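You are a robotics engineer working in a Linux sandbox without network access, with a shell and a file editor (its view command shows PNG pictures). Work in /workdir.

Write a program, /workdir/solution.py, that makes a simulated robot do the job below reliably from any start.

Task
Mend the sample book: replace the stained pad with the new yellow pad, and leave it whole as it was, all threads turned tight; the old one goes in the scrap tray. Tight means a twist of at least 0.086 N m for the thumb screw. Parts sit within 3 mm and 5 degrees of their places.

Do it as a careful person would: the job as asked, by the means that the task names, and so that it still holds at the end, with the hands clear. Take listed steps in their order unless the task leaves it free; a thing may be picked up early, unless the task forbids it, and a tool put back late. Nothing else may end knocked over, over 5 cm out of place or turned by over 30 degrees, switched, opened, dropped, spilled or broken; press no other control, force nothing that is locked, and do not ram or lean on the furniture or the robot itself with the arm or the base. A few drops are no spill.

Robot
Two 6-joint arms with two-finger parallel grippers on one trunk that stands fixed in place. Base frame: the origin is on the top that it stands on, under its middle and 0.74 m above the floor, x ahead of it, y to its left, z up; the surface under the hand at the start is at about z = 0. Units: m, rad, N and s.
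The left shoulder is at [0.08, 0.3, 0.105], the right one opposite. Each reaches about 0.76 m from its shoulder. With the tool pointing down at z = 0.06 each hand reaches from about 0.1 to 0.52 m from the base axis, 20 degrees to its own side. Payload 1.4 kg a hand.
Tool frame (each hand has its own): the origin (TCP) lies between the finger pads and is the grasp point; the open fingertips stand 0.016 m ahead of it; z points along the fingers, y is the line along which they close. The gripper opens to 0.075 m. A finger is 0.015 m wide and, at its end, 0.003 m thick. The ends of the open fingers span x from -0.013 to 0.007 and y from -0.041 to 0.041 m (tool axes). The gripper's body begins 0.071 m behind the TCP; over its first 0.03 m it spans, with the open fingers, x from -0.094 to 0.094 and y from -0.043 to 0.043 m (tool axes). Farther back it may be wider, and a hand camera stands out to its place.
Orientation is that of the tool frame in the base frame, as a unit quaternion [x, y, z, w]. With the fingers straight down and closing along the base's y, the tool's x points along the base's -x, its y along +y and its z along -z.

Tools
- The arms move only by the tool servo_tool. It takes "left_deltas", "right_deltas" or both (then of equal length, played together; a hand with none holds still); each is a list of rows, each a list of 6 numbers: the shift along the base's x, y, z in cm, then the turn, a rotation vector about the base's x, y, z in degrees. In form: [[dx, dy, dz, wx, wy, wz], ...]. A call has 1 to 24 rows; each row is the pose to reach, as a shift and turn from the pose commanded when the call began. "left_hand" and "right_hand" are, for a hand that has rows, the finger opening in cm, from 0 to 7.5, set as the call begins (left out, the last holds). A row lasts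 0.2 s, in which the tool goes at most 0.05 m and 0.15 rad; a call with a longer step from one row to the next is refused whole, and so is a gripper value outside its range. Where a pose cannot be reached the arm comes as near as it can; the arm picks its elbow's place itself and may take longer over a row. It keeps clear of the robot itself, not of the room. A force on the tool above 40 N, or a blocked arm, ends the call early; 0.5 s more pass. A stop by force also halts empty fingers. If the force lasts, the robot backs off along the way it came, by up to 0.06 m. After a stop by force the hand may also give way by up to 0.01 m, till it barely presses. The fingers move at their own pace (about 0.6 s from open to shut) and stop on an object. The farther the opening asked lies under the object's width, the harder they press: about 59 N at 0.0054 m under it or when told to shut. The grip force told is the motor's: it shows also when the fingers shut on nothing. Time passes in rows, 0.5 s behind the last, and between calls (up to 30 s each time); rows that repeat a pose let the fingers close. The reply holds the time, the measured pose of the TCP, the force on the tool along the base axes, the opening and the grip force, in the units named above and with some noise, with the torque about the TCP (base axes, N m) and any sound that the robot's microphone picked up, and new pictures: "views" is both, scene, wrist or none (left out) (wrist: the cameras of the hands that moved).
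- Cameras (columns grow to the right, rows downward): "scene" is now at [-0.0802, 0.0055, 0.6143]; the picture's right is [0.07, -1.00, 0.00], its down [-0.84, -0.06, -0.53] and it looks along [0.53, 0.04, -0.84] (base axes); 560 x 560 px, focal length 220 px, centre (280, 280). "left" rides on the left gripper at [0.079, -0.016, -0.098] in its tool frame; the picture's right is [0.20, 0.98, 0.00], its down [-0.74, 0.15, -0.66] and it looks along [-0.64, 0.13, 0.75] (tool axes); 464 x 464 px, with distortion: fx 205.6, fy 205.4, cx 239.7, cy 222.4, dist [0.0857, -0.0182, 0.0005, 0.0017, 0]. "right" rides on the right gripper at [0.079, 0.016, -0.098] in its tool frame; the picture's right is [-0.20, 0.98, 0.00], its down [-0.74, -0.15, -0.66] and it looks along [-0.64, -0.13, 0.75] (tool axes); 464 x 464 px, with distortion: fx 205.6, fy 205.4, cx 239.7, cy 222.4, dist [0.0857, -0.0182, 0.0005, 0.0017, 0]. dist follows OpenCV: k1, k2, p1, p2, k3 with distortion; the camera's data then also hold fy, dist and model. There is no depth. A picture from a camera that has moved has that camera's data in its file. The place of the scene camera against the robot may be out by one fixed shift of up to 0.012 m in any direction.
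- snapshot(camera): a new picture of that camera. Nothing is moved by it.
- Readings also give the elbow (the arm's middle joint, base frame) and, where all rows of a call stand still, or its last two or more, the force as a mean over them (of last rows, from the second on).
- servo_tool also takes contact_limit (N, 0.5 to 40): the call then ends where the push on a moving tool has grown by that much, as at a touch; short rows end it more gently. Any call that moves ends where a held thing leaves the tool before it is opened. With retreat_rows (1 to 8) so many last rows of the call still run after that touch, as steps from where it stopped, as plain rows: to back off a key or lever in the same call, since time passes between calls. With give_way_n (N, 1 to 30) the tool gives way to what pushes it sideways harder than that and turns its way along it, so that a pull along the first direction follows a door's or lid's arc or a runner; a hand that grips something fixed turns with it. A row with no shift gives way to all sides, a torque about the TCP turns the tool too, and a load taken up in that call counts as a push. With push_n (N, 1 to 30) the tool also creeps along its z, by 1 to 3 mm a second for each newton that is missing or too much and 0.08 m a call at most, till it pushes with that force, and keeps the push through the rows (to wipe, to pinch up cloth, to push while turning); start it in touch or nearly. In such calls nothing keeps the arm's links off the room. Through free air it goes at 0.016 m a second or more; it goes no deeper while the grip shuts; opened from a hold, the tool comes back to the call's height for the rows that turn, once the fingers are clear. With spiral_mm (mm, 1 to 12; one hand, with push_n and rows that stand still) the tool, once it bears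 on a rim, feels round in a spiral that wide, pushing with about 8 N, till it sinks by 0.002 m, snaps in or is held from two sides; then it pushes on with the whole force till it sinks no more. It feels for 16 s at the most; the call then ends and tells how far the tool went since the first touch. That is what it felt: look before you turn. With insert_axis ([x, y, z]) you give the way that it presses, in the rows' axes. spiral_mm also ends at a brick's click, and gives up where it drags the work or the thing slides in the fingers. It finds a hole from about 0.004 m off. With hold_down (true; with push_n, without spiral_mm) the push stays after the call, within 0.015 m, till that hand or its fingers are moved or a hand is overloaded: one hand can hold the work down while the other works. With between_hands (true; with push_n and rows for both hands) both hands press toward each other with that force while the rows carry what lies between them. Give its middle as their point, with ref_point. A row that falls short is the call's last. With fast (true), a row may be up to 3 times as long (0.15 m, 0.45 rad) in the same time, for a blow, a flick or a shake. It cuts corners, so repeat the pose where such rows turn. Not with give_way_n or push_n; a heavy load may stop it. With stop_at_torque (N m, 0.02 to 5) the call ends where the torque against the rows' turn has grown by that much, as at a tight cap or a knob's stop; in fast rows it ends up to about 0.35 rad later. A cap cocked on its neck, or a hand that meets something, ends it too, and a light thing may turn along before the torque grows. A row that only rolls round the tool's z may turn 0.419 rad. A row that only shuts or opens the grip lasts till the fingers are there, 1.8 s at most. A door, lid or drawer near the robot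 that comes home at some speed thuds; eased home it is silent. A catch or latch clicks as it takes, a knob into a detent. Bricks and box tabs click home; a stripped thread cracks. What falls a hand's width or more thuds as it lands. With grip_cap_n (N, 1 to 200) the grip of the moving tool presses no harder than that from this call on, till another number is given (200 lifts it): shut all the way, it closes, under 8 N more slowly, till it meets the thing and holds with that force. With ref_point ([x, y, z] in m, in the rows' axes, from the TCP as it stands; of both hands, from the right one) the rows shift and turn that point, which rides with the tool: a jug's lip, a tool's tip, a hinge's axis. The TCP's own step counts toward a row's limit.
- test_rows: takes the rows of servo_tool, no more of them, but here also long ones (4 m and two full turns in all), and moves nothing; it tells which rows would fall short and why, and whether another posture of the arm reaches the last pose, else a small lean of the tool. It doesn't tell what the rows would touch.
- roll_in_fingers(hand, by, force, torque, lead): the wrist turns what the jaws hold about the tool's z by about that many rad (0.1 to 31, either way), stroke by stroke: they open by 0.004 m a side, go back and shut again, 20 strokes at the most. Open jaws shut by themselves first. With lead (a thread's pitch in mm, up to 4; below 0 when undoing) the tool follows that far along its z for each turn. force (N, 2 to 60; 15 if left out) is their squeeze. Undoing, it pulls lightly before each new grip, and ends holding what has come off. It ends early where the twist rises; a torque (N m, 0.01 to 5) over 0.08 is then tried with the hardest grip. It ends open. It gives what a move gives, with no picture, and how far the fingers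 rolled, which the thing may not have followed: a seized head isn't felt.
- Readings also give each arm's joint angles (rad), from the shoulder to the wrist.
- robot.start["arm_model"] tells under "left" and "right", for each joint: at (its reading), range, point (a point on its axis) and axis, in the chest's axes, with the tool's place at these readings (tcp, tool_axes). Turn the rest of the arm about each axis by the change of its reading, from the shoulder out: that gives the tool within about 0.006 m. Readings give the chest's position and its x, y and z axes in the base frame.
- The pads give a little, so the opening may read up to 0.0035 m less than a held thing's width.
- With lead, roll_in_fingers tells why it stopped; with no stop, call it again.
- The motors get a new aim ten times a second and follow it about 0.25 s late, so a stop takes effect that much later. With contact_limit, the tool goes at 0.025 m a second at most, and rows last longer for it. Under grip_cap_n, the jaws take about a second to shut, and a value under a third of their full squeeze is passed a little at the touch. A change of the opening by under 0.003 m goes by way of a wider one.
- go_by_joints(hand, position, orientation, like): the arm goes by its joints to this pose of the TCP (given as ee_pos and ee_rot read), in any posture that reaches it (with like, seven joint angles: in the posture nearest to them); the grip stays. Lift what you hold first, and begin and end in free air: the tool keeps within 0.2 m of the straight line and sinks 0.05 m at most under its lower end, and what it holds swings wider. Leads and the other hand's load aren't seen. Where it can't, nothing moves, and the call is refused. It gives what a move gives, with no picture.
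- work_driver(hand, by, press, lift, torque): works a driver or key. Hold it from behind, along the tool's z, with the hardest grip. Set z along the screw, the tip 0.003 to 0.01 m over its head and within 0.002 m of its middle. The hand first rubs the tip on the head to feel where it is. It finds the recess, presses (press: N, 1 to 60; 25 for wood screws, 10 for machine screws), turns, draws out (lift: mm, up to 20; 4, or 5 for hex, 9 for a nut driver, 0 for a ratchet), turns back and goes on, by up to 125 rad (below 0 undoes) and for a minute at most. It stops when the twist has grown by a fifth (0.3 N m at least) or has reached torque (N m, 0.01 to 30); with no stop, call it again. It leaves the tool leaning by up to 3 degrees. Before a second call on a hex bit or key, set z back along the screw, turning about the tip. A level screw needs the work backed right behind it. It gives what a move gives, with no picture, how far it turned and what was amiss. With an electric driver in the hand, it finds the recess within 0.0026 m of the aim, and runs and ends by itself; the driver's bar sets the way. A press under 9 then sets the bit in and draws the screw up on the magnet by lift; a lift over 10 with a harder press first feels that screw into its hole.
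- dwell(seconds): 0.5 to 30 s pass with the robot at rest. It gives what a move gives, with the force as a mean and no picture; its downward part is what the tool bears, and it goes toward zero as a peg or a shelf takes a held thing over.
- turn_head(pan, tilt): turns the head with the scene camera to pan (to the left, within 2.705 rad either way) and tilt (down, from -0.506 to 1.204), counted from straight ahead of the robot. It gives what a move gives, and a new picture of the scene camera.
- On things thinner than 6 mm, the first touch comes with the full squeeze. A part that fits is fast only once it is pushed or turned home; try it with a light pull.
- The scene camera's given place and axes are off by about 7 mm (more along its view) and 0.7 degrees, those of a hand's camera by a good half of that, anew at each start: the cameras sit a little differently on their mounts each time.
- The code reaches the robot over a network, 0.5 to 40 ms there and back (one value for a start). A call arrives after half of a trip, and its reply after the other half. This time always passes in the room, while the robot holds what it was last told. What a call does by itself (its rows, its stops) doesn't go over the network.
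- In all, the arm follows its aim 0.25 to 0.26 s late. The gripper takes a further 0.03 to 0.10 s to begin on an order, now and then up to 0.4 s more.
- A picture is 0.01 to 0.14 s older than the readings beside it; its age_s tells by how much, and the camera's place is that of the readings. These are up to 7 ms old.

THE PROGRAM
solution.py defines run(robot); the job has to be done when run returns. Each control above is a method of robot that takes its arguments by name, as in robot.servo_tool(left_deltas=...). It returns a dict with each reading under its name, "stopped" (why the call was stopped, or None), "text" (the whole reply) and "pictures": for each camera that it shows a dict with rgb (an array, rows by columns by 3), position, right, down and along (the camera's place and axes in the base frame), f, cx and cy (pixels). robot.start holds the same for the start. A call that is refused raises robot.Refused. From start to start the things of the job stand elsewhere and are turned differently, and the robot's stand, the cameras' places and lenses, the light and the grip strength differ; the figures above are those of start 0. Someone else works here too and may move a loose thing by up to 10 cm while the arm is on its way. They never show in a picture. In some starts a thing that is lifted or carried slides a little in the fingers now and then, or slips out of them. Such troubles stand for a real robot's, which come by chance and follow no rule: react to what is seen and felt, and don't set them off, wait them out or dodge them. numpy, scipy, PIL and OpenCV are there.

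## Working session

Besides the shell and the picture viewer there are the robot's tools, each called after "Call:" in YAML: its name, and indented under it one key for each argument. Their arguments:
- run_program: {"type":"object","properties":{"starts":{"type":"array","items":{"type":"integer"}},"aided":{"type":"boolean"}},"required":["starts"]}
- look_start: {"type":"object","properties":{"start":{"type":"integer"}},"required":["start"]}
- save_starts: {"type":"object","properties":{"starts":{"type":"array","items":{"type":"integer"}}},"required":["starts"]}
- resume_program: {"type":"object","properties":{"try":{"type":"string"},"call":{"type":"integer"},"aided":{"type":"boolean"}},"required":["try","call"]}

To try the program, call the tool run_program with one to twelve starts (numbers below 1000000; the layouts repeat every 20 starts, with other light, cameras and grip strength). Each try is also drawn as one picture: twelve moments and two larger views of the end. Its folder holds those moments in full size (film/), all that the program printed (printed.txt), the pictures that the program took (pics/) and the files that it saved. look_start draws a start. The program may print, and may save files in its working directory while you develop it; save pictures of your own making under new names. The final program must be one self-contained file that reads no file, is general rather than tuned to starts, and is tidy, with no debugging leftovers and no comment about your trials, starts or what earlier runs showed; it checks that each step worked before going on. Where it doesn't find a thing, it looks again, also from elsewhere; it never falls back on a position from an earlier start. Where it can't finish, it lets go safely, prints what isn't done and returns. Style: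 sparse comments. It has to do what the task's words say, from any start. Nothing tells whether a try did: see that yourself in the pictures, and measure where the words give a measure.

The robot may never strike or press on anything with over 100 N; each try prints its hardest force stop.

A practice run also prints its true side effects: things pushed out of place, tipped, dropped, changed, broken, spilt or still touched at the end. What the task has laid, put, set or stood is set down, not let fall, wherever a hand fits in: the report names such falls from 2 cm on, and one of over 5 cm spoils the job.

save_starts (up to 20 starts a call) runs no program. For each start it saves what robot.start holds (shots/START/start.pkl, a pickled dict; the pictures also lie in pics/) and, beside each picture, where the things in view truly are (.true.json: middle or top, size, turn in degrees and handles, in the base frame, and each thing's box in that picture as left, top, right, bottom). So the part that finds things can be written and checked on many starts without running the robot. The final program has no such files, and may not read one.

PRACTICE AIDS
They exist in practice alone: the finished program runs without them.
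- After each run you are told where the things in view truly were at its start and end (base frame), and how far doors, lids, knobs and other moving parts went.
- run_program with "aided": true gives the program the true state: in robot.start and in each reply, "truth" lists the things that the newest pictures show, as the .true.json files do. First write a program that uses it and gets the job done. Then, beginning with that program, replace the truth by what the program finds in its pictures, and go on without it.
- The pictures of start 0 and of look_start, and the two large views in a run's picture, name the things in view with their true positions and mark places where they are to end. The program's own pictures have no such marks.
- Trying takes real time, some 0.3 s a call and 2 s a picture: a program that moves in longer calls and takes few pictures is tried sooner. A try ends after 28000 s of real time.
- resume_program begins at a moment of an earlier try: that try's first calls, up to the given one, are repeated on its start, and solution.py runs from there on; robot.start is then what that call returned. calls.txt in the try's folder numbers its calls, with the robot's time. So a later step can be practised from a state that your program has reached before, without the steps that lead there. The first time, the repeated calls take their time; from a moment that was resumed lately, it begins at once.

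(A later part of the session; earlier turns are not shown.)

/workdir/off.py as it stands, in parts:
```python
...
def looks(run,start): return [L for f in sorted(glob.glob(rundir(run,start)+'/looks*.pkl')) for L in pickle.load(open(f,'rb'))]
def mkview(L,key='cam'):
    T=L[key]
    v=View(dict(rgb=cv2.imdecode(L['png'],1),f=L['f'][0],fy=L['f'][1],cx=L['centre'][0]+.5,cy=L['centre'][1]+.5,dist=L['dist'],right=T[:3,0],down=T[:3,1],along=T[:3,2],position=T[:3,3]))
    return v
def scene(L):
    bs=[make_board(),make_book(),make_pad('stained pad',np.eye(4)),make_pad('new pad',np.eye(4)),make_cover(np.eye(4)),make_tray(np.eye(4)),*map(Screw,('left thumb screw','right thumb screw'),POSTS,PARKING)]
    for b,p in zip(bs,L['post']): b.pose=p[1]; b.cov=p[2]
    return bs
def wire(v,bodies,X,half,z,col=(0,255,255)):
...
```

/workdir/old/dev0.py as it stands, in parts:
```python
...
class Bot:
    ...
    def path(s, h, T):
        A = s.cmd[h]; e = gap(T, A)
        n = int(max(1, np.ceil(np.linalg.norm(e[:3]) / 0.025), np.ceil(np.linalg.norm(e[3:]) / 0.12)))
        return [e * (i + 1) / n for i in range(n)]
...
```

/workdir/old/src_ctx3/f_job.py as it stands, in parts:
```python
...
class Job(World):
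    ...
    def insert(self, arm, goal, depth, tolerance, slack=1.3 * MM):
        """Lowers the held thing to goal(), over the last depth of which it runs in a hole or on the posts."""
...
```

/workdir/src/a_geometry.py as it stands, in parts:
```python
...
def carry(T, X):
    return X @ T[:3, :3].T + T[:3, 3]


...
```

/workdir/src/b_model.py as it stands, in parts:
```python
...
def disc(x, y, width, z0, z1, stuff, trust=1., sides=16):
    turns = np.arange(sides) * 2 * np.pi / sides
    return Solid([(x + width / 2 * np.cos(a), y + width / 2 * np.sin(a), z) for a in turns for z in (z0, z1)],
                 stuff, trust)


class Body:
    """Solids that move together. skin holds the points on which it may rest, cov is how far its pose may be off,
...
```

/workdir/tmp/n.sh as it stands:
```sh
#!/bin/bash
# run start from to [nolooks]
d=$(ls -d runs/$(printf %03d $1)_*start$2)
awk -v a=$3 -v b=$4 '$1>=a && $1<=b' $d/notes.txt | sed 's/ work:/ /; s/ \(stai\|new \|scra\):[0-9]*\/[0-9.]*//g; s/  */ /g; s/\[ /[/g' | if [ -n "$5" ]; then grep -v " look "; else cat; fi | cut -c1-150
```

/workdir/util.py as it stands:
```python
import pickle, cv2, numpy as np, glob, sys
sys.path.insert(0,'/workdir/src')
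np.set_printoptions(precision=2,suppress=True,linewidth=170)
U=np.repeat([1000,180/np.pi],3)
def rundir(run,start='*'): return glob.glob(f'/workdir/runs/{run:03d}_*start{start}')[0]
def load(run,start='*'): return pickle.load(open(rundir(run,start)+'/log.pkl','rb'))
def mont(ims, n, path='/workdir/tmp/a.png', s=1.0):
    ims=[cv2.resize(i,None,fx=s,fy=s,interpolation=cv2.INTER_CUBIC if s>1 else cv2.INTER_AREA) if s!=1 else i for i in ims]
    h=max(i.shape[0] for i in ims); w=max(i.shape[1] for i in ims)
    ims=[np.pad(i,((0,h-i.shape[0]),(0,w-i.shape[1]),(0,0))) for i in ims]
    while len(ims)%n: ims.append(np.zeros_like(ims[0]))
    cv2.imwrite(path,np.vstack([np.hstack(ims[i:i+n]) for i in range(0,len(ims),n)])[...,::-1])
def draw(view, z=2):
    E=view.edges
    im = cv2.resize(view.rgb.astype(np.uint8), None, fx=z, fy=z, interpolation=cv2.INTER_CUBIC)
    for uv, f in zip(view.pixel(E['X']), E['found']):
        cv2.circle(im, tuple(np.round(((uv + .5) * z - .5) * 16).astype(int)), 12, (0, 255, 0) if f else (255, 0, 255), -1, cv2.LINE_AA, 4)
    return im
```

```bash
cd /workdir; tmp/n.sh 26 19 327 835 | cut -c1-170 | grep -v "TROUBLE\|CHECKPOINT inr" | awk 'NR<175'
```

```text
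327 look l [-0.3 1.5 75.4] jump [-0.4 -0.1 -0.1 0. 0.1 -0. ] book [-0.6 -1.2 0. -0.1] w0 0.69 355/0.70 book:43/0.07 left:36/0.58 righ:28/0.54
327 stacked 0.69 [-0.01 0.27 0.67 0.07 0.16 -0.11] true ([0, -1, 39], 0.0, 0)
327 CHECKPOINT stacked t=579
331 look l [0.2 0.8 95. ] jump [0.8 0.4 0.1 -0. -0.1 0.2] book [-0.4 -1.5 0.4 -0.2] w1 0.77 380/0.78 book:48/0.04 left:32/0.66 righ:21/0.48
331 book [-0.42 -1.5 0.41 0.57 -0.15 -0.17] true ([-1, -1, 29], 0.0, 0)
332 look l [0.2 0.7 95. ] jump [0. -0. 0. -0. 0. 0.] book [-0.4 -1.5 0. -0.2] w0 0.77 387/0.78 book:44/0.05 left:34/0.65 righ:22/0.32
335 look l [30.1 225.8 58.3] jump [0.2 -0.4 0.1 -0.1 0. -0.1] book [-0.4 -1.5 0. -0.2] w0 0.74 432/0.75 book:8/1.00 cove:310/0.67
335 found 0.67 [30.66 224.95 20. 0. 0. 0. ] true ([31, 225, 22], 0.0, 0)
337 look l [31.9 225.8 36. ] jump [0. -0.1 -0. -0. 0. -0. ] book [-0.4 -1.5 0. -0.2] w0 0.68 391/0.68 cove:338/0.69
339 look l [30.5 226.9 34.2] jump [-0. 0.2 -0.3 -0. 0. 0.1] book [-0.4 -1.5 0. -0.2] w0 0.72 388/0.72 cove:336/0.69
341 look l [30.5 226.8 34.1] jump [-0.2 0.1 0. 0. 0.1 0. ] book [-0.4 -1.5 0. -0.2] w0 0.74 412/0.75 cove:292/0.67
344 look l [30.4 227. 68.1] jump [0.2 0.4 0.3 0.1 -0.1 0. ] book [-0.4 -1.5 0. -0.2] w0 0.75 413/0.76 book:1/1.00 cove:293/0.70
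344 lifted [30.55 224.98 54.07 0. -0.26 0.02] true ([31, 225, 56], 0.0, 0)
346 CHECKPOINT overc t=612
347 look l [0.3 0.8 68.7] jump [-0. -0.1 -0.1 0. -0. 0. ] book [-0.4 -1.5 0. -0.2] w1 0.74 315/0.75 cove:294/0.52 left:38/0.66 righ:28/0.50
350 look l [-0.5 0.2 61.5] jump [-0.4 0. -0.1 0. 0. -0.1] book [-0.4 -1.5 0. -0.2] w0 0.75 319/0.76 book:36/0.00 cove:255/0.62 left:40/0.68 righ:30/0.
350 above [0.02 -0.08 4.76 0.42 0.19 0.08] true ([0, -2, 49], 0.0, 0)
351 pressed [0.06 -0.12 2.5 0.79 0.46 0.05] true ([0, -2, 48], 0.0, 0)
352 look l [-0.3 -0. 59.9] jump [0.1 -0.1 0.6 -0.1 -0.1 -0. ] book [-0.4 -1.5 0. -0.2] w1 0.74 318/0.75 book:37/0.00 cove:257/0.65 left:40/0.68 righ:3
352 down [0.18 -0.2 3.16 0.42 0.4 0.06] true ([0, -2, 48], 0.0, 0)
355 look l [0.1 -0.4 63.9] jump [-0.6 -0.5 -0.7 0.1 0.1 -0.1] book [-0.4 -1.5 0. -0.2] w0 0.75 318/0.76 book:38/0.00 cove:257/0.58 left:39/0.62 righ:3
359 look l [0.4 1.5 63.1] jump [0.4 0.5 0.1 -0. -0. 0.1] book [-0.4 -1.5 0. -0.2] w0 0.74 323/0.76 cove:291/0.62 left:40/0.65 righ:30/0.57
363 look l [-0. 1.6 63.2] jump [0.1 0.4 -0.1 0. 0. 0.1] book [-0.4 -1.5 0. -0.2] w0 0.76 321/0.77 cove:293/0.61 left:39/0.59 righ:29/0.55
368 look l [-0.5 0.4 63.3] jump [-0.3 -0.5 -0.1 -0. -0. -0.1] book [-0.4 -1.5 0. -0.2] w0 0.74 319/0.75 book:36/0.03 cove:255/0.64 left:39/0.69 righ:2
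370 look l [-0.2 1. 63.6] jump [-0. 0.1 -0. -0. 0. 0. ] book [-0.4 -1.5 0. -0.2] w0 0.76 324/0.77 cove:292/0.62 left:39/0.62 righ:29/0.45
370 above [0.49 0.65 6.62 0.2 -0.05 -0.05] true ([1, -1, 51], -1.0, 0)
371 pressed [0.21 0.81 1.27 0.7 0.48 -0.06] true ([1, -1, 47], -1.0, 1)
372 look l [-0. 0.9 58.7] jump [0.3 -0.2 0.5 -0.1 -0.1 0. ] book [-0.4 -1.5 0. -0.2] w0 0.71 324/0.73 cove:293/0.62 left:40/0.68 righ:30/0.57
372 down [0.5 0.57 1.72 1.32 0.34 -0.14] true ([1, -1, 47], -1.0, 1)
375 look l [0.2 0.8 60.9] jump [-0.1 -0.1 -0.4 0.1 0. -0. ] book [-0.4 -1.5 0. -0.2] w0 0.75 321/0.76 cove:292/0.63 left:40/0.65 righ:29/0.52
379 look l [-0.6 -0.4 62.7] jump [-0.1 -0.2 0.1 0. -0. -0. ] book [-0.4 -1.5 0. -0.2] w0 0.75 317/0.76 book:38/0.00 cove:257/0.62 left:40/0.75 righ:30
379 above [-0.02 -0.76 6.02 0.58 0.22 0.02] true ([0, -3, 51], -1.0, 0)
380 pressed [-0.14 -0.89 2.69 1.18 0.78 -0.1 ] true ([0, -2, 48], -1.0, 1)
381 look l [-0.6 -0.2 60. ] jump [0. 0.5 0.6 -0. -0. 0.1] book [-0.4 -1.5 0. -0.2] w0 0.76 317/0.77 book:37/0.03 cove:256/0.62 left:40/0.72 righ:31/0.
381 down [-0.14 -0.46 3.17 0.42 0.79 -0.05] true ([0, -2, 48], -1.0, 1)
384 look l [-0.3 -0.6 63.6] jump [0.2 0.1 -0.6 0.1 0. 0. ] book [-0.4 -1.5 0. -0.2] w0 0.77 317/0.78 book:37/0.00 cove:258/0.62 left:39/0.67 righ:30/0
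388 look l [-1.1 0.4 62.5] jump [-0.3 -0.1 -0.2 -0. 0.1 -0. ] book [-0.4 -1.5 0. -0.2] w1 0.76 323/0.77 cove:296/0.54 left:41/0.78 righ:30/0.60
388 above [-0.7 0.12 5.74 0.29 0.73 -0.04] true ([-1, -2, 50], -1.0, 1)
389 pressed [-1.22 0.35 2.79 0.9 1.44 -0.04] true ([-1, -2, 48], -1.0, 1)
390 look l [-1.1 0.4 60.2] jump [0.3 -0.1 0.7 -0.1 -0.1 -0. ] book [-0.4 -1.5 0. -0.2] w0 0.74 322/0.75 cove:294/0.62 left:39/0.67 righ:30/0.63
390 down [-0.89 0.12 3.34 0.25 1.3 -0.12] true ([-1, -2, 48], -1.0, 1)
393 look l [-1. 0.2 62.6] jump [-0.2 0. -0.5 0.1 0.1 -0. ] book [-0.4 -1.5 0. -0.2] w0 0.75 318/0.76 cove:293/0.54 left:40/0.62 righ:31/0.58
396 look l [0.7 0.1 62.9] jump [-0.1 -0.1 -0.1 -0. 0. -0. ] book [-0.4 -1.5 0. -0.2] w0 0.74 318/0.75 cove:293/0.56 left:40/0.78 righ:30/0.57
396 above [1.25 -0.02 5.98 0.33 0.28 0.13] true ([1, -2, 51], 0.0, 0)
397 pressed [0.69 0.12 2.7 0.81 0.77 0.09] true ([1, -2, 48], 0.0, 1)
398 look l [0.5 0.2 60.1] jump [0.3 0.1 0.5 -0.1 -0.1 0. ] book [-0.4 -1.5 0. -0.2] w0 0.74 323/0.76 cove:293/0.64 left:39/0.62 righ:31/0.55
398 down [0.96 0.03 3.01 0.29 0.68 0. ] true ([1, -2, 48], 0.0, 1)
400 look l [0.6 0.2 61.7] jump [-0.1 0.1 -0.6 0.1 0.1 0. ] book [-0.4 -1.5 0. -0.2] w1 0.75 320/0.77 cove:292/0.60 left:41/0.76 righ:31/0.55
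403 look l [-0.1 1.8 64.3] jump [-0.2 -0.1 0. 0. 0. -0. ] book [-0.4 -1.5 0. -0.2] w0 0.76 305/0.78 cove:272/0.67 left:39/0.74 righ:28/0.54
403 above [0.33 1.63 7.21 0.34 0.35 -0.06] true ([0, 0, 52], 0.0, 0)
404 pressed [-0.12 2.21 2.81 1.26 1.22 -0.04] true ([0, 0, 48], 0.0, 1)
405 look l [-0.3 2. 60.3] jump [0.1 -0.1 0.4 -0. -0.1 -0. ] book [-0.4 -1.5 0. -0.2] w0 0.74 306/0.75 cove:296/0.64 left:39/0.64 righ:30/0.63
405 down [-0.02 2.07 3.27 0.37 1.17 0.02] true ([0, 0, 48], 0.0, 1)
410 look l [0.1 1.7 63.3] jump [-0.1 0.1 -0.4 0.1 0.1 -0. ] book [-0.4 -1.5 0. -0.2] w0 0.76 309/0.78 cove:295/0.63 left:39/0.64 righ:29/0.62
414 look l [-0. -1.6 63. ] jump [0.1 -0.3 -0. -0. -0.1 -0. ] book [-0.4 -1.5 0. -0.2] w0 0.72 317/0.73 book:36/0.00 cove:258/0.61 left:41/0.61 righ:29
414 above [0.47 -1.62 6.05 -0.05 0.11 0.25] true ([1, -3, 51], 0.0, 1)
415 pressed [-0.01 -1.49 2.64 0.39 0.49 0.21] true ([0, -3, 48], 0.0, 0)
416 look l [-0.3 -1.4 60.1] jump [0.2 0.2 0.5 -0.1 -0.1 0. ] book [-0.4 -1.5 0. -0.2] w0 0.75 319/0.76 book:37/0.00 cove:259/0.63 left:39/0.64 righ:29
416 down [0.22 -1.34 3.15 0.46 0.47 0.27] true ([0, -3, 48], 0.0, 0)
419 look l [0. -1.6 66. ] jump [0. -0.2 -0.3 -0. -0. -0. ] book [-0.4 -1.5 0. -0.2] w0 0.74 316/0.76 book:37/0.00 cove:259/0.61 left:39/0.74 righ:29/0
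426 look l [-0.9 0.6 63.4] jump [-0.1 0.2 -0.2 0.1 0. -0. ] book [-0.4 -1.5 0. -0.2] w0 0.76 303/0.77 cove:275/0.66 left:39/0.69 righ:30/0.53
426 above [-0.4 0.61 6.31 0.52 0.51 -0.11] true ([0, -1, 51], 0.0, 0)
427 pressed [-0.86 0.83 1.62 1.21 1.17 -0.15] true ([-1, -1, 47], 0.0, 1)
428 look l [-1. 0.8 59.3] jump [0.2 0.1 0.6 -0. -0.1 0. ] book [-0.4 -1.5 0. -0.2] w0 0.75 308/0.76 cove:265/0.57 left:40/0.65 righ:30/0.70
428 down [-0.68 0.88 1.67 -0.25 1.13 -0.03] true ([-1, -1, 47], 0.0, 1)
433 look l [-0.9 0.4 82.3] jump [-0.2 0.4 -0.3 0.1 0.1 0. ] book [-0.4 -1.5 0. -0.2] w0 0.75 310/0.76 cove:289/0.67 left:35/0.69 righ:24/0.46
433 stacked 0.67 [-0.81 0.85 1.96 0.29 -1.85 -0.22] true ([-1, -1, 47], 0.0, 4)
433 CHECKPOINT covered t=696
436 look l [-0.6 -1.4 90.3] jump [-0. -0. -0.2 0. 0. 0. ] book [0.2 -0.7 1.8 -0.5] w0 0.80 331/0.81 cove:304/0.62 left:34/0.68 righ:24/0.50
436 book [0.21 -0.69 1.76 0.13 -1.75 -0.49] true ([0, -1, 29], 0.0, 0)
437 look l [-0.5 -1.4 90.3] jump [0.1 -0. -0. 0. 0. 0. ] book [-0.9 -1. 0. -0.4] w0 0.82 330/0.83 cove:304/0.41 left:34/0.59 righ:23/0.48
441 look l [108.2 20.9 57.7] jump [-0.6 -2.1 0.4 -0.1 -0.1 -0.1] book [-0.9 -1. 0. -0.3] w0 0.75 329/0.76 book:229/0.40 cove:194/0.13 left:28/0.50 rig
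441 shows 0.50 612/843 [0. 0. 0. 0. 0. 0.] true ([109, 24, 27], 156.0, 0)
443 look l [108.7 20.9 46.6] jump [0.1 -0. 0.3 -0. -0. 0. ] book [-0.8 -0.9 0. -0.3] w0 0.77 327/0.78 book:239/0.37 cove:170/0.11 left:33/0.39 righ:47
452 look l [109.3 24.6 45.5] jump [0.9 1.7 -0.3 0. -0. 0.2] book [-0.8 -0.9 0. -0.3] w0 0.75 324/0.76 book:242/0.35 cove:159/0.12 left:31/0.52 righ:50
455 look l [108.2 22.2 45.6] jump [-0.2 -0.2 0. 0. -0. -0.1] book [-0.8 -0.9 0. -0.3] w0 0.79 324/0.80 book:243/0.38 cove:170/0.12 left:33/0.48 righ:4
457 look l [108.2 22.2 45.7] jump [-0.1 0.1 0. 0. 0. -0. ] book [-0.6 -0.9 -0. -0.2] w0 0.85 327/0.87 book:242/0.38 cove:169/0.12 left:12/0.75 righ:48
457 gripped [108.86 22.61 24. 0. 0. -0.05] true ([109, 24, 27], 156.0, 0)
461 CHECKPOINT overl t=735
462 look l [14.8 53.3 81.9] jump [0.3 -0.8 -0.1 0. 0.1 0. ] book [-0.7 -0.9 0. -0.3] w0 0.96 361/0.97 cove:257/0.87 righ:55/0.64
465 look l [14.5 50.5 80.5] jump [0.1 -0.3 -0.2 0. -0. -0.1] book [-0.8 -0.8 0. -0.3] w0 0.94 353/0.96 cove:256/0.84 righ:53/0.66
465 above [1.23 -0.3 7.65 0.19 0.25 -0.23] true ([15, 53, 62], 152.0, 0)
466 pressed [0.79 1.13 -1.26 1.11 1.5 -0.24] true ([15, 54, 54], 152.0, 1)
467 look l [14.5 51.7 71.8] jump [-0. 0.1 0.3 0. -0. -0. ] book [-0.8 -0.3 0. -0.3] w0 0.92 328/0.94 cove:274/0.79 righ:57/0.74
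467 down [0.68 0.44 -0.98 1.12 1.48 -0.25] true ([15, 54, 54], 152.0, 1)
469 look l [12.7 55.5 70.8] jump [-0.1 1. -0.4 -0.1 0.1 0.1] book [-0.8 -0.6 0. -0.3] w0 0.85 420/0.86 book:194/0.37 cove:280/0.18
469 turned [1.59 -0.31 -1.82 1.86 -1.09 -99.36] true ([15, 54, 53], 53.0, 0)
480 look l [12.8 55.7 74.2] jump [0. 0.1 -0.3 0.1 0. -0. ] book [2.5 -0. 3.7 -0. ] w0 0.85 427/0.86 book:212/0.31 cove:281/0.51
480 lifted 3.7 3.4 follows 5.2 [17.01 54.83 52.86 2.37 -1.72 -102.21] true ([15, 55, 56], 53.0, 1)
483 CHECKPOINT inl t=758
485 look l [13.9 53.1 71.2] jump [0.1 -0.8 0.5 -0. -0.1 -0.2] book [-0.8 -0.5 0. -0.3] w0 0.94 331/0.96 cove:261/0.43 left:27/0.44 righ:57/0.79
487 twist 0.03 [15.27 54.93 50.65 0. 0. 0. ] true ([15, 54, 53], 231.0, 0)
490 look l [12.8 52. 71.1] jump [-0.1 -0.4 -0. -0.1 0. 0. ] book [-0.8 -0. 0. -0.5] w1 0.95 330/0.96 cove:265/0.82 left:29/0.72 righ:58/0.76
494 twist 0.06 [15.51 54.86 50.29 0. 0. 0. ] true ([15, 54, 53], 49.0, 0)
497 look l [13.1 51.6 71.9] jump [-0.2 -0. 0.3 -0.1 0. -0.1] book [-1. 0.1 0. -0.6] w0 0.94 334/0.96 cove:270/0.80 left:30/0.83 righ:55/0.71
500 twist 0.04 [15.59 54.84 49.93 0. 0. 0. ] true ([15, 55, 52], 227.0, 0)
503 look l [13.7 53.4 71. ] jump [0.2 0.2 -0.1 0. 0. 0.1] book [-1.3 0.4 0. -0.6] w0 0.95 337/0.96 cove:281/0.76 left:29/0.59 righ:57/0.79
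506 twist 0.05 [15.6 54.83 49.58 0. 0. 0. ] true ([15, 55, 52], 44.0, 0)
509 look l [12.3 52.7 69.3] jump [0. 0.2 -0.2 -0. 0. 0.1] book [-1.2 0.8 0. -0.9] w0 0.96 319/0.98 cove:270/0.79 left:32/0.75 righ:58/0.76
513 twist 0.08 [15.84 54.77 49.22 0. 0. 0. ] true ([15, 55, 52], 222.0, 0)
516 look l [13.1 53.1 71. ] jump [-0.1 -0.1 0.2 -0. 0. 0. ] book [-1.6 0.9 0. -0.8] w0 0.94 335/0.95 cove:282/0.81 left:28/0.71 righ:58/0.81
519 twist 0.04 [15.78 54.78 48.86 0. 0. 0. ] true ([15, 55, 51], 39.0, 0)
522 look l [12.9 52.8 70.4] jump [-0. -0.1 -0.1 0. -0. -0.1] book [-1.7 1. 0. -0.9] w0 0.93 332/0.95 cove:279/0.82 left:31/0.61 righ:58/0.78
525 twist 0.07 [15.91 54.74 48.51 0. 0. 0. ] true ([15, 55, 51], 217.0, 0)
528 look l [13.1 53.9 69.9] jump [0.4 0.3 -0.1 0. -0.1 0.1] book [-1.6 0.8 0. -1.1] w0 0.96 331/0.97 cove:275/0.82 left:32/0.59 righ:58/0.81
530 twist 0.07 [16.05 54.7 48.15 0. 0. 0. ] true ([15, 55, 51], 35.0, 0)
533 look l [13. 53. 69.6] jump [-0.4 -0.5 0.2 -0. -0. -0.1] book [-1.4 0.9 0. -1.3] w0 0.95 326/0.96 cove:269/0.82 left:30/0.77 righ:58/0.74
536 twist 0.06 [16.24 54.65 47.79 0. 0. 0. ] true ([15, 55, 50], 213.0, 0)
539 look l [14.5 54.4 69.8] jump [0.5 0.8 0. 0. -0. 0.2] book [-1.3 0.8 0. -1.4] w0 0.96 328/0.97 cove:274/0.81 left:31/0.71 righ:58/0.74
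541 twist 0.24 [16.34 54.62 47.43 0. 0. 0. ] true ([15, 55, 50], 77.0, 0)
544 look l [13. 53.8 68.7] jump [-0. -0.2 -0. 0. -0. -0.1] book [-1.5 0.9 0. -1.4] w0 0.96 322/0.98 cove:268/0.81 left:32/0.69 righ:59/0.78
547 twist 0.25 [16.36 54.61 47.08 0. 0. 0. ] true ([15, 55, 50], 74.0, 0)
550 look l [11.3 52.3 68.9] jump [-0.6 -0.6 0. -0. 0. -0.1] book [-1.5 1. 0. -1.4] w0 0.96 319/0.98 cove:271/0.83 left:30/0.57 righ:58/0.76
553 short twist 0.18 [16.35 54.61 47.03 0. 0. 0. ] true ([15, 55, 50], 74.0, 0)
554 short twist 0.17 [16.35 54.61 47. 0. 0. 0. ] true ([15, 55, 50], 73.0, 0)
555 short twist 0.37 [16.35 54.61 47. 0. 0. 0. ] true ([15, 55, 50], 61.0, 0)
556 short twist 0.33 [16.35 54.61 47. 0. 0. 0. ] true ([15, 55, 50], 58.0, 0)
560 look l [16.3 56.8 85.3] jump [0.1 0.9 -0.3 0.1 -0. 0.1] book [-0.7 0.2 0. -1.2] w0 0.89 481/0.90 book:176/0.34 cove:275/0.36 left:31/0.39
560 tight [16.14 54.7 47.11 -0.09 0.04 -0. ] true ([15, 55, 50], 58.0, 0)
560 CHECKPOINT tightl t=900
563 look l [0.9 0.7 93.4] jump [0.1 0.4 0.4 0.1 -0.1 0.1] book [-1.5 -0.6 1.7 -1. ] w0 0.81 336/0.82 cove:273/0.62 left:42/0.60 righ:21/0.43
563 book [-1.48 -0.56 1.67 -1.19 0.3 -1.05] true ([0, 0, 29], 0.0, 0)
564 look l [0.9 0.6 93.4] jump [-0. -0.1 -0. 0. -0. 0. ] book [-1.4 0.1 0. -1.2] w0 0.80 345/0.81 cove:271/0.49 left:42/0.33 righ:23/0.43
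568 look l [106.2 -24.9 49.3] jump [-0.3 -1.2 -2.1 0.2 0.2 -0. ] book [-1.4 0.1 0. -1.2] w0 0.70 274/0.71 book:208/0.18 cove:196/0.55 left:17/0.59 rig
568 shows 0.68 778/907 [0. 0. 0. 0. 0. 0.] true ([109, -23, 27], 173.0, 0)
570 look l [107.9 -24.7 43.1] jump [0.5 0.1 1.1 -0. -0.1 0.1] book [-1.4 0.2 0. -1.2] w0 0.62 266/0.63 book:211/0.13 cove:193/0.52 left:13/0.31 righ:3
578 look l [109.9 -22.2 45.7] jump [0.5 0.8 -0.3 0.1 -0. 0.1] book [-1.4 0.2 0. -1.2] w0 0.61 264/0.62 book:209/0.15 cove:184/0.53 left:19/0.63 righ:3
581 look l [110. -22.9 46. ] jump [0.4 0.6 -0. 0.1 -0. 0.1] book [-1.5 0.2 0. -1.2] w0 0.61 266/0.62 book:209/0.16 cove:184/0.55 left:16/0.75 righ:35/
583 look l [109.9 -22.8 46. ] jump [0. -0.1 0. -0. -0. -0. ] book [-1.5 0.2 0. -1.3] w1 0.61 255/0.62 book:221/0.15 cove:188/0.59 left:22/0.59 righ:19
583 gripped [109.1 -23.18 24. -0. 0. 0.02] true ([110, -23, 27], 174.0, 0)
590 CHECKPOINT overr t=944
591 look l [10.9 -55.3 81. ] jump [-1.4 -0.6 -0. -0.1 0.1 -0.3] book [-1.5 0.1 0. -1.3] w0 0.75 360/0.76 book:62/0.60 cove:112/0.52
598 look l [13.2 -55.1 81.7] jump [0.2 0.2 0.5 -0.1 -0. 0. ] book [-1.5 0.1 0. -1.3] w0 0.76 369/0.77 book:63/0.56 cove:118/0.44
598 above [0.64 -0.36 8.5 0.07 -0.1 -0.16] true ([14, -55, 62], 151.0, 0)
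599 pressed [-0.04 -0.3 2.3 0.55 0.64 -0.19] true ([13, -55, 56], 151.0, 1)
600 look l [12.8 -55.2 76.2] jump [-0. 0.1 0.7 -0. -0.1 -0. ] book [-1.6 0.1 0. -1.3] w0 0.75 355/0.76 book:65/0.63 cove:115/0.41
600 down [0.07 -0.14 3. 0.52 0.57 -0.17] true ([13, -55, 56], 151.0, 1)
602 look l [13.4 -55. 73.4] jump [-0.3 0.5 -0.4 -0.1 -0.1 0.1] book [-1.5 -0. 0. -1.2] w2 0.91 266/0.92 book:143/0.03 cove:264/0.54 left:47/0.32
602 turned [1.3 0.49 0.16 1.08 -0.99 -99.33] true ([14, -55, 54], 52.0, 0)
613 look l [13.6 -54.8 76. ] jump [-1. -0.6 -0.4 0.1 0.1 -0.2] book [-0.4 -1.9 2.8 -0.8] w1 0.93 267/0.94 book:158/0.37 cove:260/0.78 left:47/0.43
613 lifted 3.0 2.6 follows 4.9 [15.66 -54.89 53.97 1.69 -1.92 -121.09] true ([15, -55, 56], 52.0, 1)
618 look l [11.8 -56.4 71.7] jump [0.6 0.2 0.2 0. -0.1 -0.1] book [-1.5 -0. 0. -1.2] w0 0.75 338/0.76 book:64/0.62 cove:103/0.00 righ:34/0.29
620 twist 0.03 [13.82 -55.31 50.65 0. 0. 0. ] true ([14, -56, 53], 230.0, 0)
623 look l [10.1 -57. 70.9] jump [-0.3 -0.4 -0.1 0. 0.1 -0. ] book [-1.8 0. 0. -1.3] w0 0.71 337/0.72 book:66/0.62 cove:101/0.00 righ:32/0.34
629 twist 0.09 [13.79 -55.32 50.29 0. 0. 0. ] true ([14, -56, 53], 48.0, 0)
632 look l [9.7 -56.9 69.8] jump [0. -0. 0.3 -0.1 0.1 0. ] book [-1.6 0. 0. -1.3] w1 0.74 327/0.75 book:66/0.59 cove:95/0.00 righ:34/0.35
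637 twist 0.15 [13.78 -55.32 49.93 0. 0. 0. ] true ([15, -56, 52], 226.0, 0)
640 look l [9.9 -57.2 69.1] jump [0.4 0.2 -0.2 0. 0. 0. ] book [-1.5 0. 0. -1.3] w1 0.76 331/0.77 book:65/0.65 cove:98/0.00 righ:33/0.39
650 look l [10. -58.2 91.1] jump [-0.4 -0.5 -0.1 0. -0.1 -0. ] book [-1. 0.6 0. -1. ] w1 0.75 350/0.76 book:57/0.54 cove:107/0.57 righ:31/0.26
652 look l [13.9 -56.4 75.1] jump [0.2 0.2 0.3 0. -0. 0. ] book [-0.9 0.6 0. -1. ] w0 0.75 335/0.76 book:66/0.58 cove:107/0.00 righ:32/0.44
655 twist 0.25 [14.03 -55.25 49.58 0. 0. 0. ] true ([15, -55, 52], 138.0, 0)
658 look l [10.9 -56.9 70.1] jump [0.2 0.2 -0.1 0. 0.1 -0. ] book [-1.3 0.7 0. -1.1] w0 0.77 329/0.78 book:63/0.68 cove:101/0.00 righ:34/0.44
670 look l [11.2 -55.6 90.6] jump [-0.3 -0.5 -0.1 -0.1 0. 0. ] book [-1.6 0.8 0. -1.2] w0 0.76 344/0.77 book:58/0.53 cove:138/0.00 righ:30/0.47
672 look l [12.6 -55.4 71.5] jump [0.3 0.2 0.2 -0. -0. 0.1] book [-1.6 0.7 0. -1.2] w0 0.77 324/0.78 book:66/0.71 cove:105/0.00 righ:34/0.26
680 look l [11.4 -54. 89.7] jump [-0.4 -0.3 -0.2 0.1 -0.1 -0.2] book [-1.7 1.1 0. -1.1] w1 0.76 338/0.77 book:60/0.55 cove:141/0.04 righ:32/0.21
682 look l [11.7 -53.6 69.7] jump [0.6 0.3 0.1 -0. -0. 0.1] book [-1.7 1.1 0. -1.1] w0 0.76 322/0.77 book:67/0.63 cove:108/0.00 righ:34/0.41
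690 look l [11.3 -53.7 89.4] jump [-0.6 -0.5 -0.2 0. -0. -0.1] book [-1.5 1.4 0. -1.1] w0 0.78 342/0.79 book:59/0.36 cove:139/0.08 righ:31/0.09
692 look l [12.1 -54.8 71.5] jump [-0.1 0.1 0.1 -0. 0.1 0. ] book [-1.6 1.3 0. -1.1] w0 0.77 323/0.78 book:66/0.56 cove:104/0.09 righ:33/0.35
694 twist 0.21 [13.93 -55.28 49.22 0. 0. 0. ] true ([15, -55, 52], 126.0, 0)
697 look l [10. -56.3 70.5] jump [0.6 0.4 0. -0.1 0. 0.2] book [-1.4 0.8 0. -1.1] w1 0.78 317/0.79 book:63/0.57 cove:103/0.00 righ:33/0.28
700 twist 0.28 [13.94 -55.28 48.86 0. 0. 0. ] true ([15, -55, 52], 120.0, 0)
703 look l [10.8 -57.1 69.9] jump [0.3 -0.1 0.2 -0.1 0. 0. ] book [-1.4 0.7 0. -1. ] w0 0.77 333/0.78 book:64/0.70 cove:99/0.00 righ:34/0.47
706 twist 0.24 [14. -55.26 48.51 0. 0. 0. ] true ([15, -55, 52], 116.0, 0)
709 look l [9.1 -56.6 70.3] jump [-0. 0.3 0.1 0. 0. 0. ] book [-1.3 0.8 0. -1.1] w0 0.78 327/0.79 book:62/0.61 cove:102/0.00 righ:33/0.33
718 look l [10.6 -55.5 89. ] jump [-0.9 -0.8 -0.5 0.1 -0. -0.3] book [-1.6 1. 0. -1.1] w0 0.76 340/0.77 book:60/0.53 cove:129/0.00 righ:29/0.40
720 look l [11.9 -55. 69.6] jump [0.7 0.3 0.1 -0. -0. 0.1] book [-1.6 1. 0. -1.1] w0 0.75 317/0.76 book:66/0.64 cove:103/0.00 righ:34/0.24
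728 look l [13.7 -53.7 88.8] jump [-0. 0.3 -0.4 0.1 -0. 0. ] book [-1.6 1.3 0. -1. ] w1 0.74 346/0.75 book:61/0.41 cove:138/0.05 righ:31/0.45
730 look l [14.1 -54.8 71. ] jump [-0. -0.1 0.2 0. -0. 0. ] book [-1.6 1.3 0. -1. ] w0 0.76 318/0.78 book:68/0.41 cove:107/0.00 righ:34/0.39
738 look l [11.9 -56.6 90. ] jump [-0.2 -0.8 0.2 -0.1 -0.1 -0.1] book [-1.3 1.5 0. -0.9] w0 0.77 347/0.78 book:58/0.17 cove:110/0.21 righ:31/0.35
740 look l [12.1 -55.2 70.4] jump [-0.4 0.4 -0.2 0.1 0.1 0. ] book [-1.3 1.4 0. -0.9] w0 0.75 323/0.76 book:65/0.43 cove:107/0.00 righ:33/0.18
748 look l [12.5 -54.7 90.2] jump [-0.2 -0.3 -0.2 0. -0. -0.1] book [-1.5 2.1 0. -1. ] w1 0.76 349/0.77 book:67/0.01 cove:114/0.69 righ:30/0.30
750 look l [11.5 -52.9 66.8] jump [0.2 -0. -0.1 -0. -0. 0.1] book [-1.5 2.1 0. -1. ] w0 0.72 325/0.73 book:76/0.01 cove:102/0.54 righ:36/0.30
753 twist 0.24 [14.04 -55.25 48.15 0. 0. 0. ] true ([14, -55, 52], 105.0, 0)
756 look l [11.5 -56.3 69.8] jump [0.4 0.5 0.6 -0. -0. 0.2] book [-1.4 2.4 0. -1.1] w0 0.73 334/0.74 book:73/0.01 cove:95/0.58 righ:33/0.08
```

```bash
cd /workdir; cat tmp/v.py; for s in 0 10; do echo; echo start $s; tmp/n.sh 26 $s 330 760 x | grep -v "twist\|CHECK\|pressed" | head -48 | cut -c1-110; done
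```

```text
import sys; sys.path.insert(0,'/workdir')
from off import *
ims=[]; cache={}
for a in sys.argv[1:]:
    run,start,n=map(int,a.split(':'))
    if (run,start) not in cache: cache[run,start]=looks(run,start)
    L=min(cache[run,start],key=lambda L:abs(L['n']-n)); v=mkview(L); bs=scene(L)
    X=L['tool'][:3,3]*1000-[0,0,18]
    b=[b for b in bs if b.name==L['held']] or [min(bs[6:],key=lambda b:np.linalg.norm(b.pose[:3,3]*1000-X))]
    v.rgb=255*(v.rgb/255)**0.7
    ims.append(wire(v,b,X,36,5)); print(L['n'],L['held'],(inv(L['tool'])@b[0].pose)[:3,3]*1000,L['truth'][bs.index(b[0])],b[0].pose[:3,3]*1000,L['truth'][0])
mont(ims,4)

start 0
337 above [0.14 0.01 15.05 0.08 -0.12 -0.07] true ([0, -1, 53], 0.0, 0)
340 down [-0.74 0.98 0.54 -0.08 0.01 -0.05] true ([-1, 0, 39], 0.0, 0)
345 stacked 0.63 [0.02 0.75 -1.47 -1.7 0.26 -0.61] true ([-1, 0, 39], 0.0, 0)
349 book [-0.55 -0.19 -0.2 -0.47 -0.21 -0.71] true ([0, 0, 29], 0.0, 0)
353 found 0.64 [31.69 224.15 20. 0. 0. 0.24] true ([32, 224, 22], 0.0, 0)
364 lifted [31.82 224.05 54.5 -0.01 -0.59 0.18] true ([32, 224, 56], 0.0, 0)
382 above [0.07 -0.02 6.35 0.07 0.15 -0.09] true ([0, -1, 51], -1.0, 0)
384 down [-0.2 0.19 1.87 -0.69 0.56 -0.11] true ([-1, 0, 47], -1.0, 1)
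407 above [0.15 0.55 5.17 -1.2 -0.96 -0.09] true ([0, 0, 47], -1.0, 1)
409 down [-0.12 0.77 2.66 -1.93 -0.64 -0.13] true ([0, 0, 45], -1.0, 1)
421 above [0.34 -1.13 5.51 -1.28 -1.11 0.04] true ([0, -2, 48], -1.0, 1)
423 down [0.43 -1.11 3.24 0.36 -0.87 -0.03] true ([0, -2, 47], -1.0, 1)
444 above [-0.44 0.15 6.11 -0.26 0.03 0.03] true ([-1, 0, 51], -1.0, 1)
446 down [-0.74 0.34 1.86 -0.67 0.39 0. ] true ([-1, 0, 47], -1.0, 1)
452 above [0.91 0.2 5.79 -1.02 -0.56 0.06] true ([1, 0, 50], -1.0, 2)
454 down [0.77 0.53 2.09 1.08 -0.3 0.03] true ([0, 0, 47], -1.0, 1)
470 above [0.13 1.19 6.1 0.6 0.59 -0.04] true ([0, 1, 51], -1.0, 0)
472 down [-0.17 1.66 2.68 0.72 0.99 -0.06] true ([-1, 1, 48], -1.0, 0)
512 above [0.02 -1.31 5.81 -0.56 -0.46 -0.06] true ([0, -3, 51], -1.0, 2)
514 down [-0.24 -1.82 2.65 0.58 -0.16 -0.07] true ([-1, -3, 47], -1.0, 1)
523 above [-0.16 1.02 5.71 0.49 0.26 -0.03] true ([-1, 1, 51], -1.0, 1)
525 down [-0.42 1.47 2.86 0.49 0.59 -0.07] true ([-1, 1, 48], -1.0, 0)
559 above [0.87 -0.8 5.49 -0.44 -0.54 -0.04] true ([1, -1, 51], -1.0, 2)
561 down [0.85 -0.5 2.71 0.6 -0.26 -0.06] true ([0, -1, 47], -1.0, 1)
561 TROUBLE Trouble('the cover would not go on the posts')
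563 lifted [0.72 -1.56 54.62 0.3 -0.34 -0.83] true ([1, -2, 56], -1.0, 2)
574 HUNT cover [26.46 164.13 21.16] tilt 2 head 2 ev 25785/28973 true ([26, 164, 21], 2.0, 2)
577 book [-0.43 -0.35 -0.04 0.22 0.01 -0.47] true ([0, 0, 29], 0.0, 0)
581 found 0.65 [26.07 163.67 19.16 1.74 0.03 1.8 ] true ([26, 164, 21], 2.0, 2)
591 lifted [25.52 164.01 56.29 1.75 0.22 1.76] true ([26, 164, 59], 2.0, 1)
605 above [0.37 -0.15 5.88 -0.01 0.11 0.04] true ([0, -1, 51], -1.0, 1)
607 down [-0.07 0.31 0.46 0.31 0.66 0.09] true ([0, 0, 45], -1.0, 0)
612 stacked 0.63 [-0.09 0.2 0.18 0.18 0.01 -0.22] true ([0, 0, 45], -1.0, 0)
615 book [-0.62 -0.1 0.21 0.27 0.19 -0.76] true ([0, 0, 29], 0.0, 0)
620 shows 0.47 580/849 [0. 0. 0. 0. 0. 0.] true ([109, 24, 27], 154.0, 0)
631 gripped [109.2 21.95 24. -0. 0. 0.03] true ([110, 24, 27], 153.0, 0)
641 above [0.63 -0.76 7.81 0.51 0.03 -0.9 ] true ([16, 53, 62], 148.0, 1)
643 down [-0.1 0.3 -0.4 1.26 1.21 -0.97] true ([15, 54, 54], 148.0, 1)
645 turned [0.39 -0.29 -1.07 1.59 -1.07 -99.87] true ([15, 54, 53], 49.0, 0)
656 lifted 2.1 1.0 follows 1.1 [15.08 55.64 51.23 2.2 -2.56 -104.13] true ([14, 56, 54], 49.0, 1)
660 lifted 3.4 2.3 follows 2.5 [15.74 55.81 52.54 2.37 -2.93 -104.13] true ([15, 56, 56], 49.0, 1)
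750 tight [15.51 54.83 46.39 0.13 -0.11 0. ] true ([15, 55, 49], 97.0, 0)
753 book [0.95 0.23 -0.75 -0.43 -1.12 -0.89] true ([0, 0, 29], 0.0, 0)
758 shows 0.53 706/825 [0. 0. 0. 0. 0. 0.] true ([111, -24, 27], 147.0, 0)

start 10
348 above [0.55 0. 15.58 -0.18 -0.08 0.09] true ([2, -1, 54], 0.0, 0)
350 down [0.28 0.33 12.23 0.22 0.29 0.14] true ([2, 0, 50], 0.0, 0)
357 above [0.07 0.59 14.51 -0.06 0.21 -0.04] true ([2, 0, 53], 0.0, 0)
359 down [-0.62 1.13 1.38 0.4 1.23 -0.03] true ([1, 0, 39], 0.0, 1)
363 stacked 0.46 [-0.47 1.75 0.19 -0.67 0.23 -0.2 ] true ([1, 0, 39], 0.0, 0)
366 book [1.19 0.44 0.59 0.26 -0.59 0.05] true ([1, 0, 29], 0.0, 0)
370 found 0.88 [30.06 225.17 20. 0. 0. -0.27] true ([30, 225, 22], 0.0, 0)
383 lifted [31.17 224.54 54.82 0.02 -0.08 -0.18] true ([31, 225, 57], 0.0, 0)
388 above [0.4 -0.21 5.51 -0.03 -0.03 0.02] true ([2, 0, 51], 0.0, 0)
390 down [0.27 0.02 1.57 -1.07 0.22 0.03] true ([2, 0, 47], 0.0, 1)
400 above [0.09 0.86 4.92 -0.54 -0.75 -0.22] true ([1, 1, 50], 0.0, 1)
402 down [0.03 1.03 2.39 0.1 -0.6 -0.23] true ([1, 1, 48], 0.0, 0)
411 above [0.44 -0.62 5.39 -0.51 -0.97 0.06] true ([2, 0, 51], 0.0, 1)
413 down [0.25 -0.32 1.49 -0.96 -0.61 0.05] true ([2, 0, 47], 0.0, 1)
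428 above [-0.54 0.18 5.5 -0.98 -0.88 0.04] true ([1, 1, 51], 0.0, 1)
430 down [-0.6 0.39 2.46 0.11 -0.52 0.02] true ([1, 1, 48], 0.0, 0)
450 above [1.08 0.26 5.68 -0.62 -0.61 0.06] true ([3, 1, 51], 0.0, 1)
452 down [0.96 0.51 2.5 0.07 -0.39 0.05] true ([2, 1, 48], 0.0, 0)
468 above [0.19 1.71 5.91 -0.23 -0.12 0.05] true ([2, 2, 51], 0.0, 0)
470 down [-0.03 2.12 2.81 0.16 0.19 0.1 ] true ([1, 2, 48], 0.0, 0)
520 above [0.19 -1.54 6.46 -0.43 -0.43 -0.07] true ([0, -2, 52], 0.0, 1)
522 down [-1.17 -1.96 2.57 0.11 -0.07 -0.23] true ([0, -2, 48], 0.0, 0)
557 above [-0.29 0.79 6.36 -0.02 0.05 -0. ] true ([0, 0, 52], 0.0, 0)
559 down [-1.24 0.02 2.72 0.11 0.34 -0.14] true ([0, 0, 48], 0.0, 1)
571 above [1.11 -0.96 7.45 -0.11 0.02 0.07] true ([3, -1, 53], 0.0, 0)
573 down [0.86 -0.57 2.68 0.13 0.35 0.07] true ([2, 0, 48], 0.0, 1)
573 TROUBLE Trouble('the cover would not go on the posts')
575 lifted [2.98 -1.82 56.31 -0.25 0.13 0.17] true ([4, -2, 58], 0.0, 1)
583 down [0.72 -0.55 0.31 -0.12 -0.2 0.11] true ([31, 225, 22], 0.0, 0)
588 set 0.88 [0.74 -0.51 -0.03 0.35 0.42 -0.01] true ([31, 225, 22], 0.0, 0)
592 book [1.11 0.14 0.43 0.22 -0.34 0.01] true ([1, -1, 29], 0.0, 0)
596 found 0.85 [30.84 224.56 20. 0. 0. 0.06] true ([31, 225, 22], 0.0, 0)
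606 lifted [31.59 224.03 53.99 0.08 -0.32 0.18] true ([32, 225, 56], 0.0, 0)
623 above [0.56 0.32 6.35 0.04 0.03 0.04] true ([2, 0, 52], 0.0, 0)
625 down [0.41 0.63 2.72 0.12 0.29 0.07] true ([2, 1, 48], 0.0, 0)
641 above [0.01 0.57 6.19 -0.19 0.04 0.05] true ([1, 1, 51], 0.0, 0)
643 down [-0.2 0.97 2.69 0.07 0.34 0.08] true ([1, 1, 48], 0.0, 1)
659 above [0.25 -0.83 5.37 -0.05 -0.24 -0.1 ] true ([2, -1, 51], 0.0, 0)
661 down [-0.08 -0.24 -0.08 0.1 0.17 -0.11] true ([1, 0, 45], 0.0, 0)
665 stacked 0.91 [-0.14 -0.03 -0.23 0.09 -0.5 -0.13] true ([1, 0, 45], 0.0, 0)
668 book [0.85 0.41 0.31 0.25 0.11 0.12] true ([1, -1, 29], 0.0, 0)
673 shows 0.42 758/887 [0. 0. 0. 0. 0. 0.] true ([109, 24, 27], 164.0, 0)
682 gripped [108.21 25.16 24. -0. 0. 0.05] true ([109, 24, 27], 164.0, 1)
698 above [0.68 -0.05 7.82 0.21 0.05 0.11] true ([17, 55, 62], 149.0, 1)
700 down [0.12 -0.29 -0.1 0.74 0.91 -0.04] true ([16, 54, 54], 149.0, 2)
702 turned [0.28 -1.44 -1.21 0.98 -0.88 -98.76] true ([16, 54, 53], 51.0, 0)
712 lifted 4.1 3.3 follows 3.3 [15. 54.46 53.32 1.54 -1.43 -113.72] true ([16, 55, 57], 51.0, 1)
```

```bash
cd /workdir; cat > tmp/z.py <<'E'
import sys; sys.path.insert(0,'/workdir')
from off import *
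ims=[]
Ls=looks(26,10)
for n in (370,372,388,390,402,661,665,366):
    L=min(Ls,key=lambda L:abs(L['n']-n)); v=mkview(L); bs=scene(L); c=bs[4] if n!=366 else bs[3]
    v.rgb=255*(v.rgb/255)**0.8
    X=carry(c.pose,np.array([15,-55,4])*MM)*1000
    ring=Body('r',[disc(15,-55,8.2,3.99,4,'punch')],c.pose)
    post=Body('p',[disc(15,-55,6,45.99,46,'punch')],bs[1].pose)
    a=wire(v,[],X,18,10); b=wire(v,[ring if n!=366 else post],X,18,10)
    ims+= [a,b]
mont(ims,4)
E
python tmp/z.py
```

```text
(no output)
```

View /workdir/tmp/a.png

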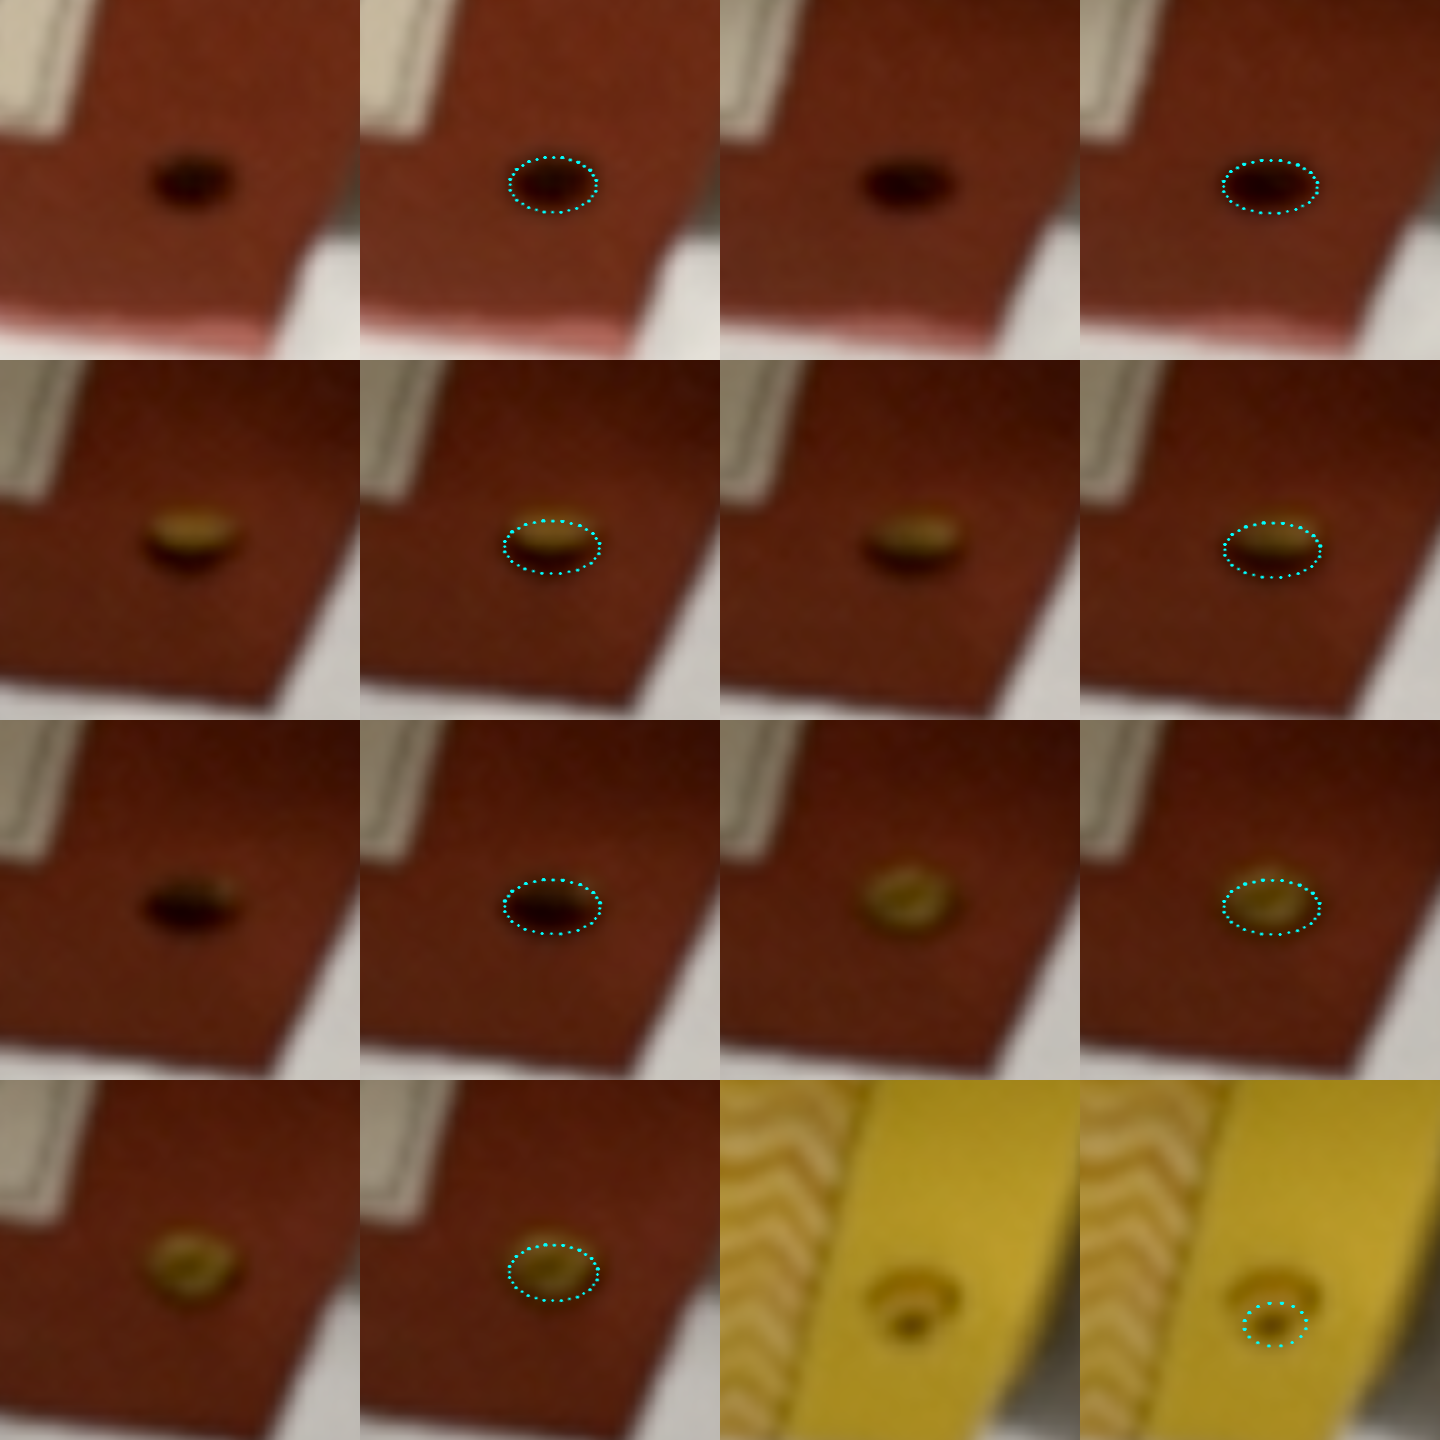

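```bash
cd /workdir; cat > tmp/z.py <<'E'
import sys; sys.path.insert(0,'/workdir')
from off import *
ims=[]
Ls=looks(26,10)
for n in (388,366):
    L=min(Ls,key=lambda L:abs(L['n']-n)); v=mkview(L); ims.append(cv2.resize(v.rgb.astype(np.uint8),None,fx=1.5,fy=1.5))
big=np.hstack(ims); ims=[]
for n in (388,390,400,402,411,413,428,430,450,452,659,661):
    L=min(Ls,key=lambda L:abs(L['n']-n)); v=mkview(L); bs=scene(L); c=bs[4] if n!=366 else bs[3]
    v.rgb=255*(v.rgb/255)**0.8
    X=carry(c.pose,np.array([15,55,4])*MM)*1000
    post=Body('p',[disc(15,55,6,45.99,46,'punch')],bs[1].pose)
    ims+= [wire(v,[post],X,14,8)]
rows=[np.hstack(ims[:6]),np.hstack(ims[6:])]
mont([big,np.vstack(rows)],1)
E
python tmp/z.py
```

```text
(no output)
```

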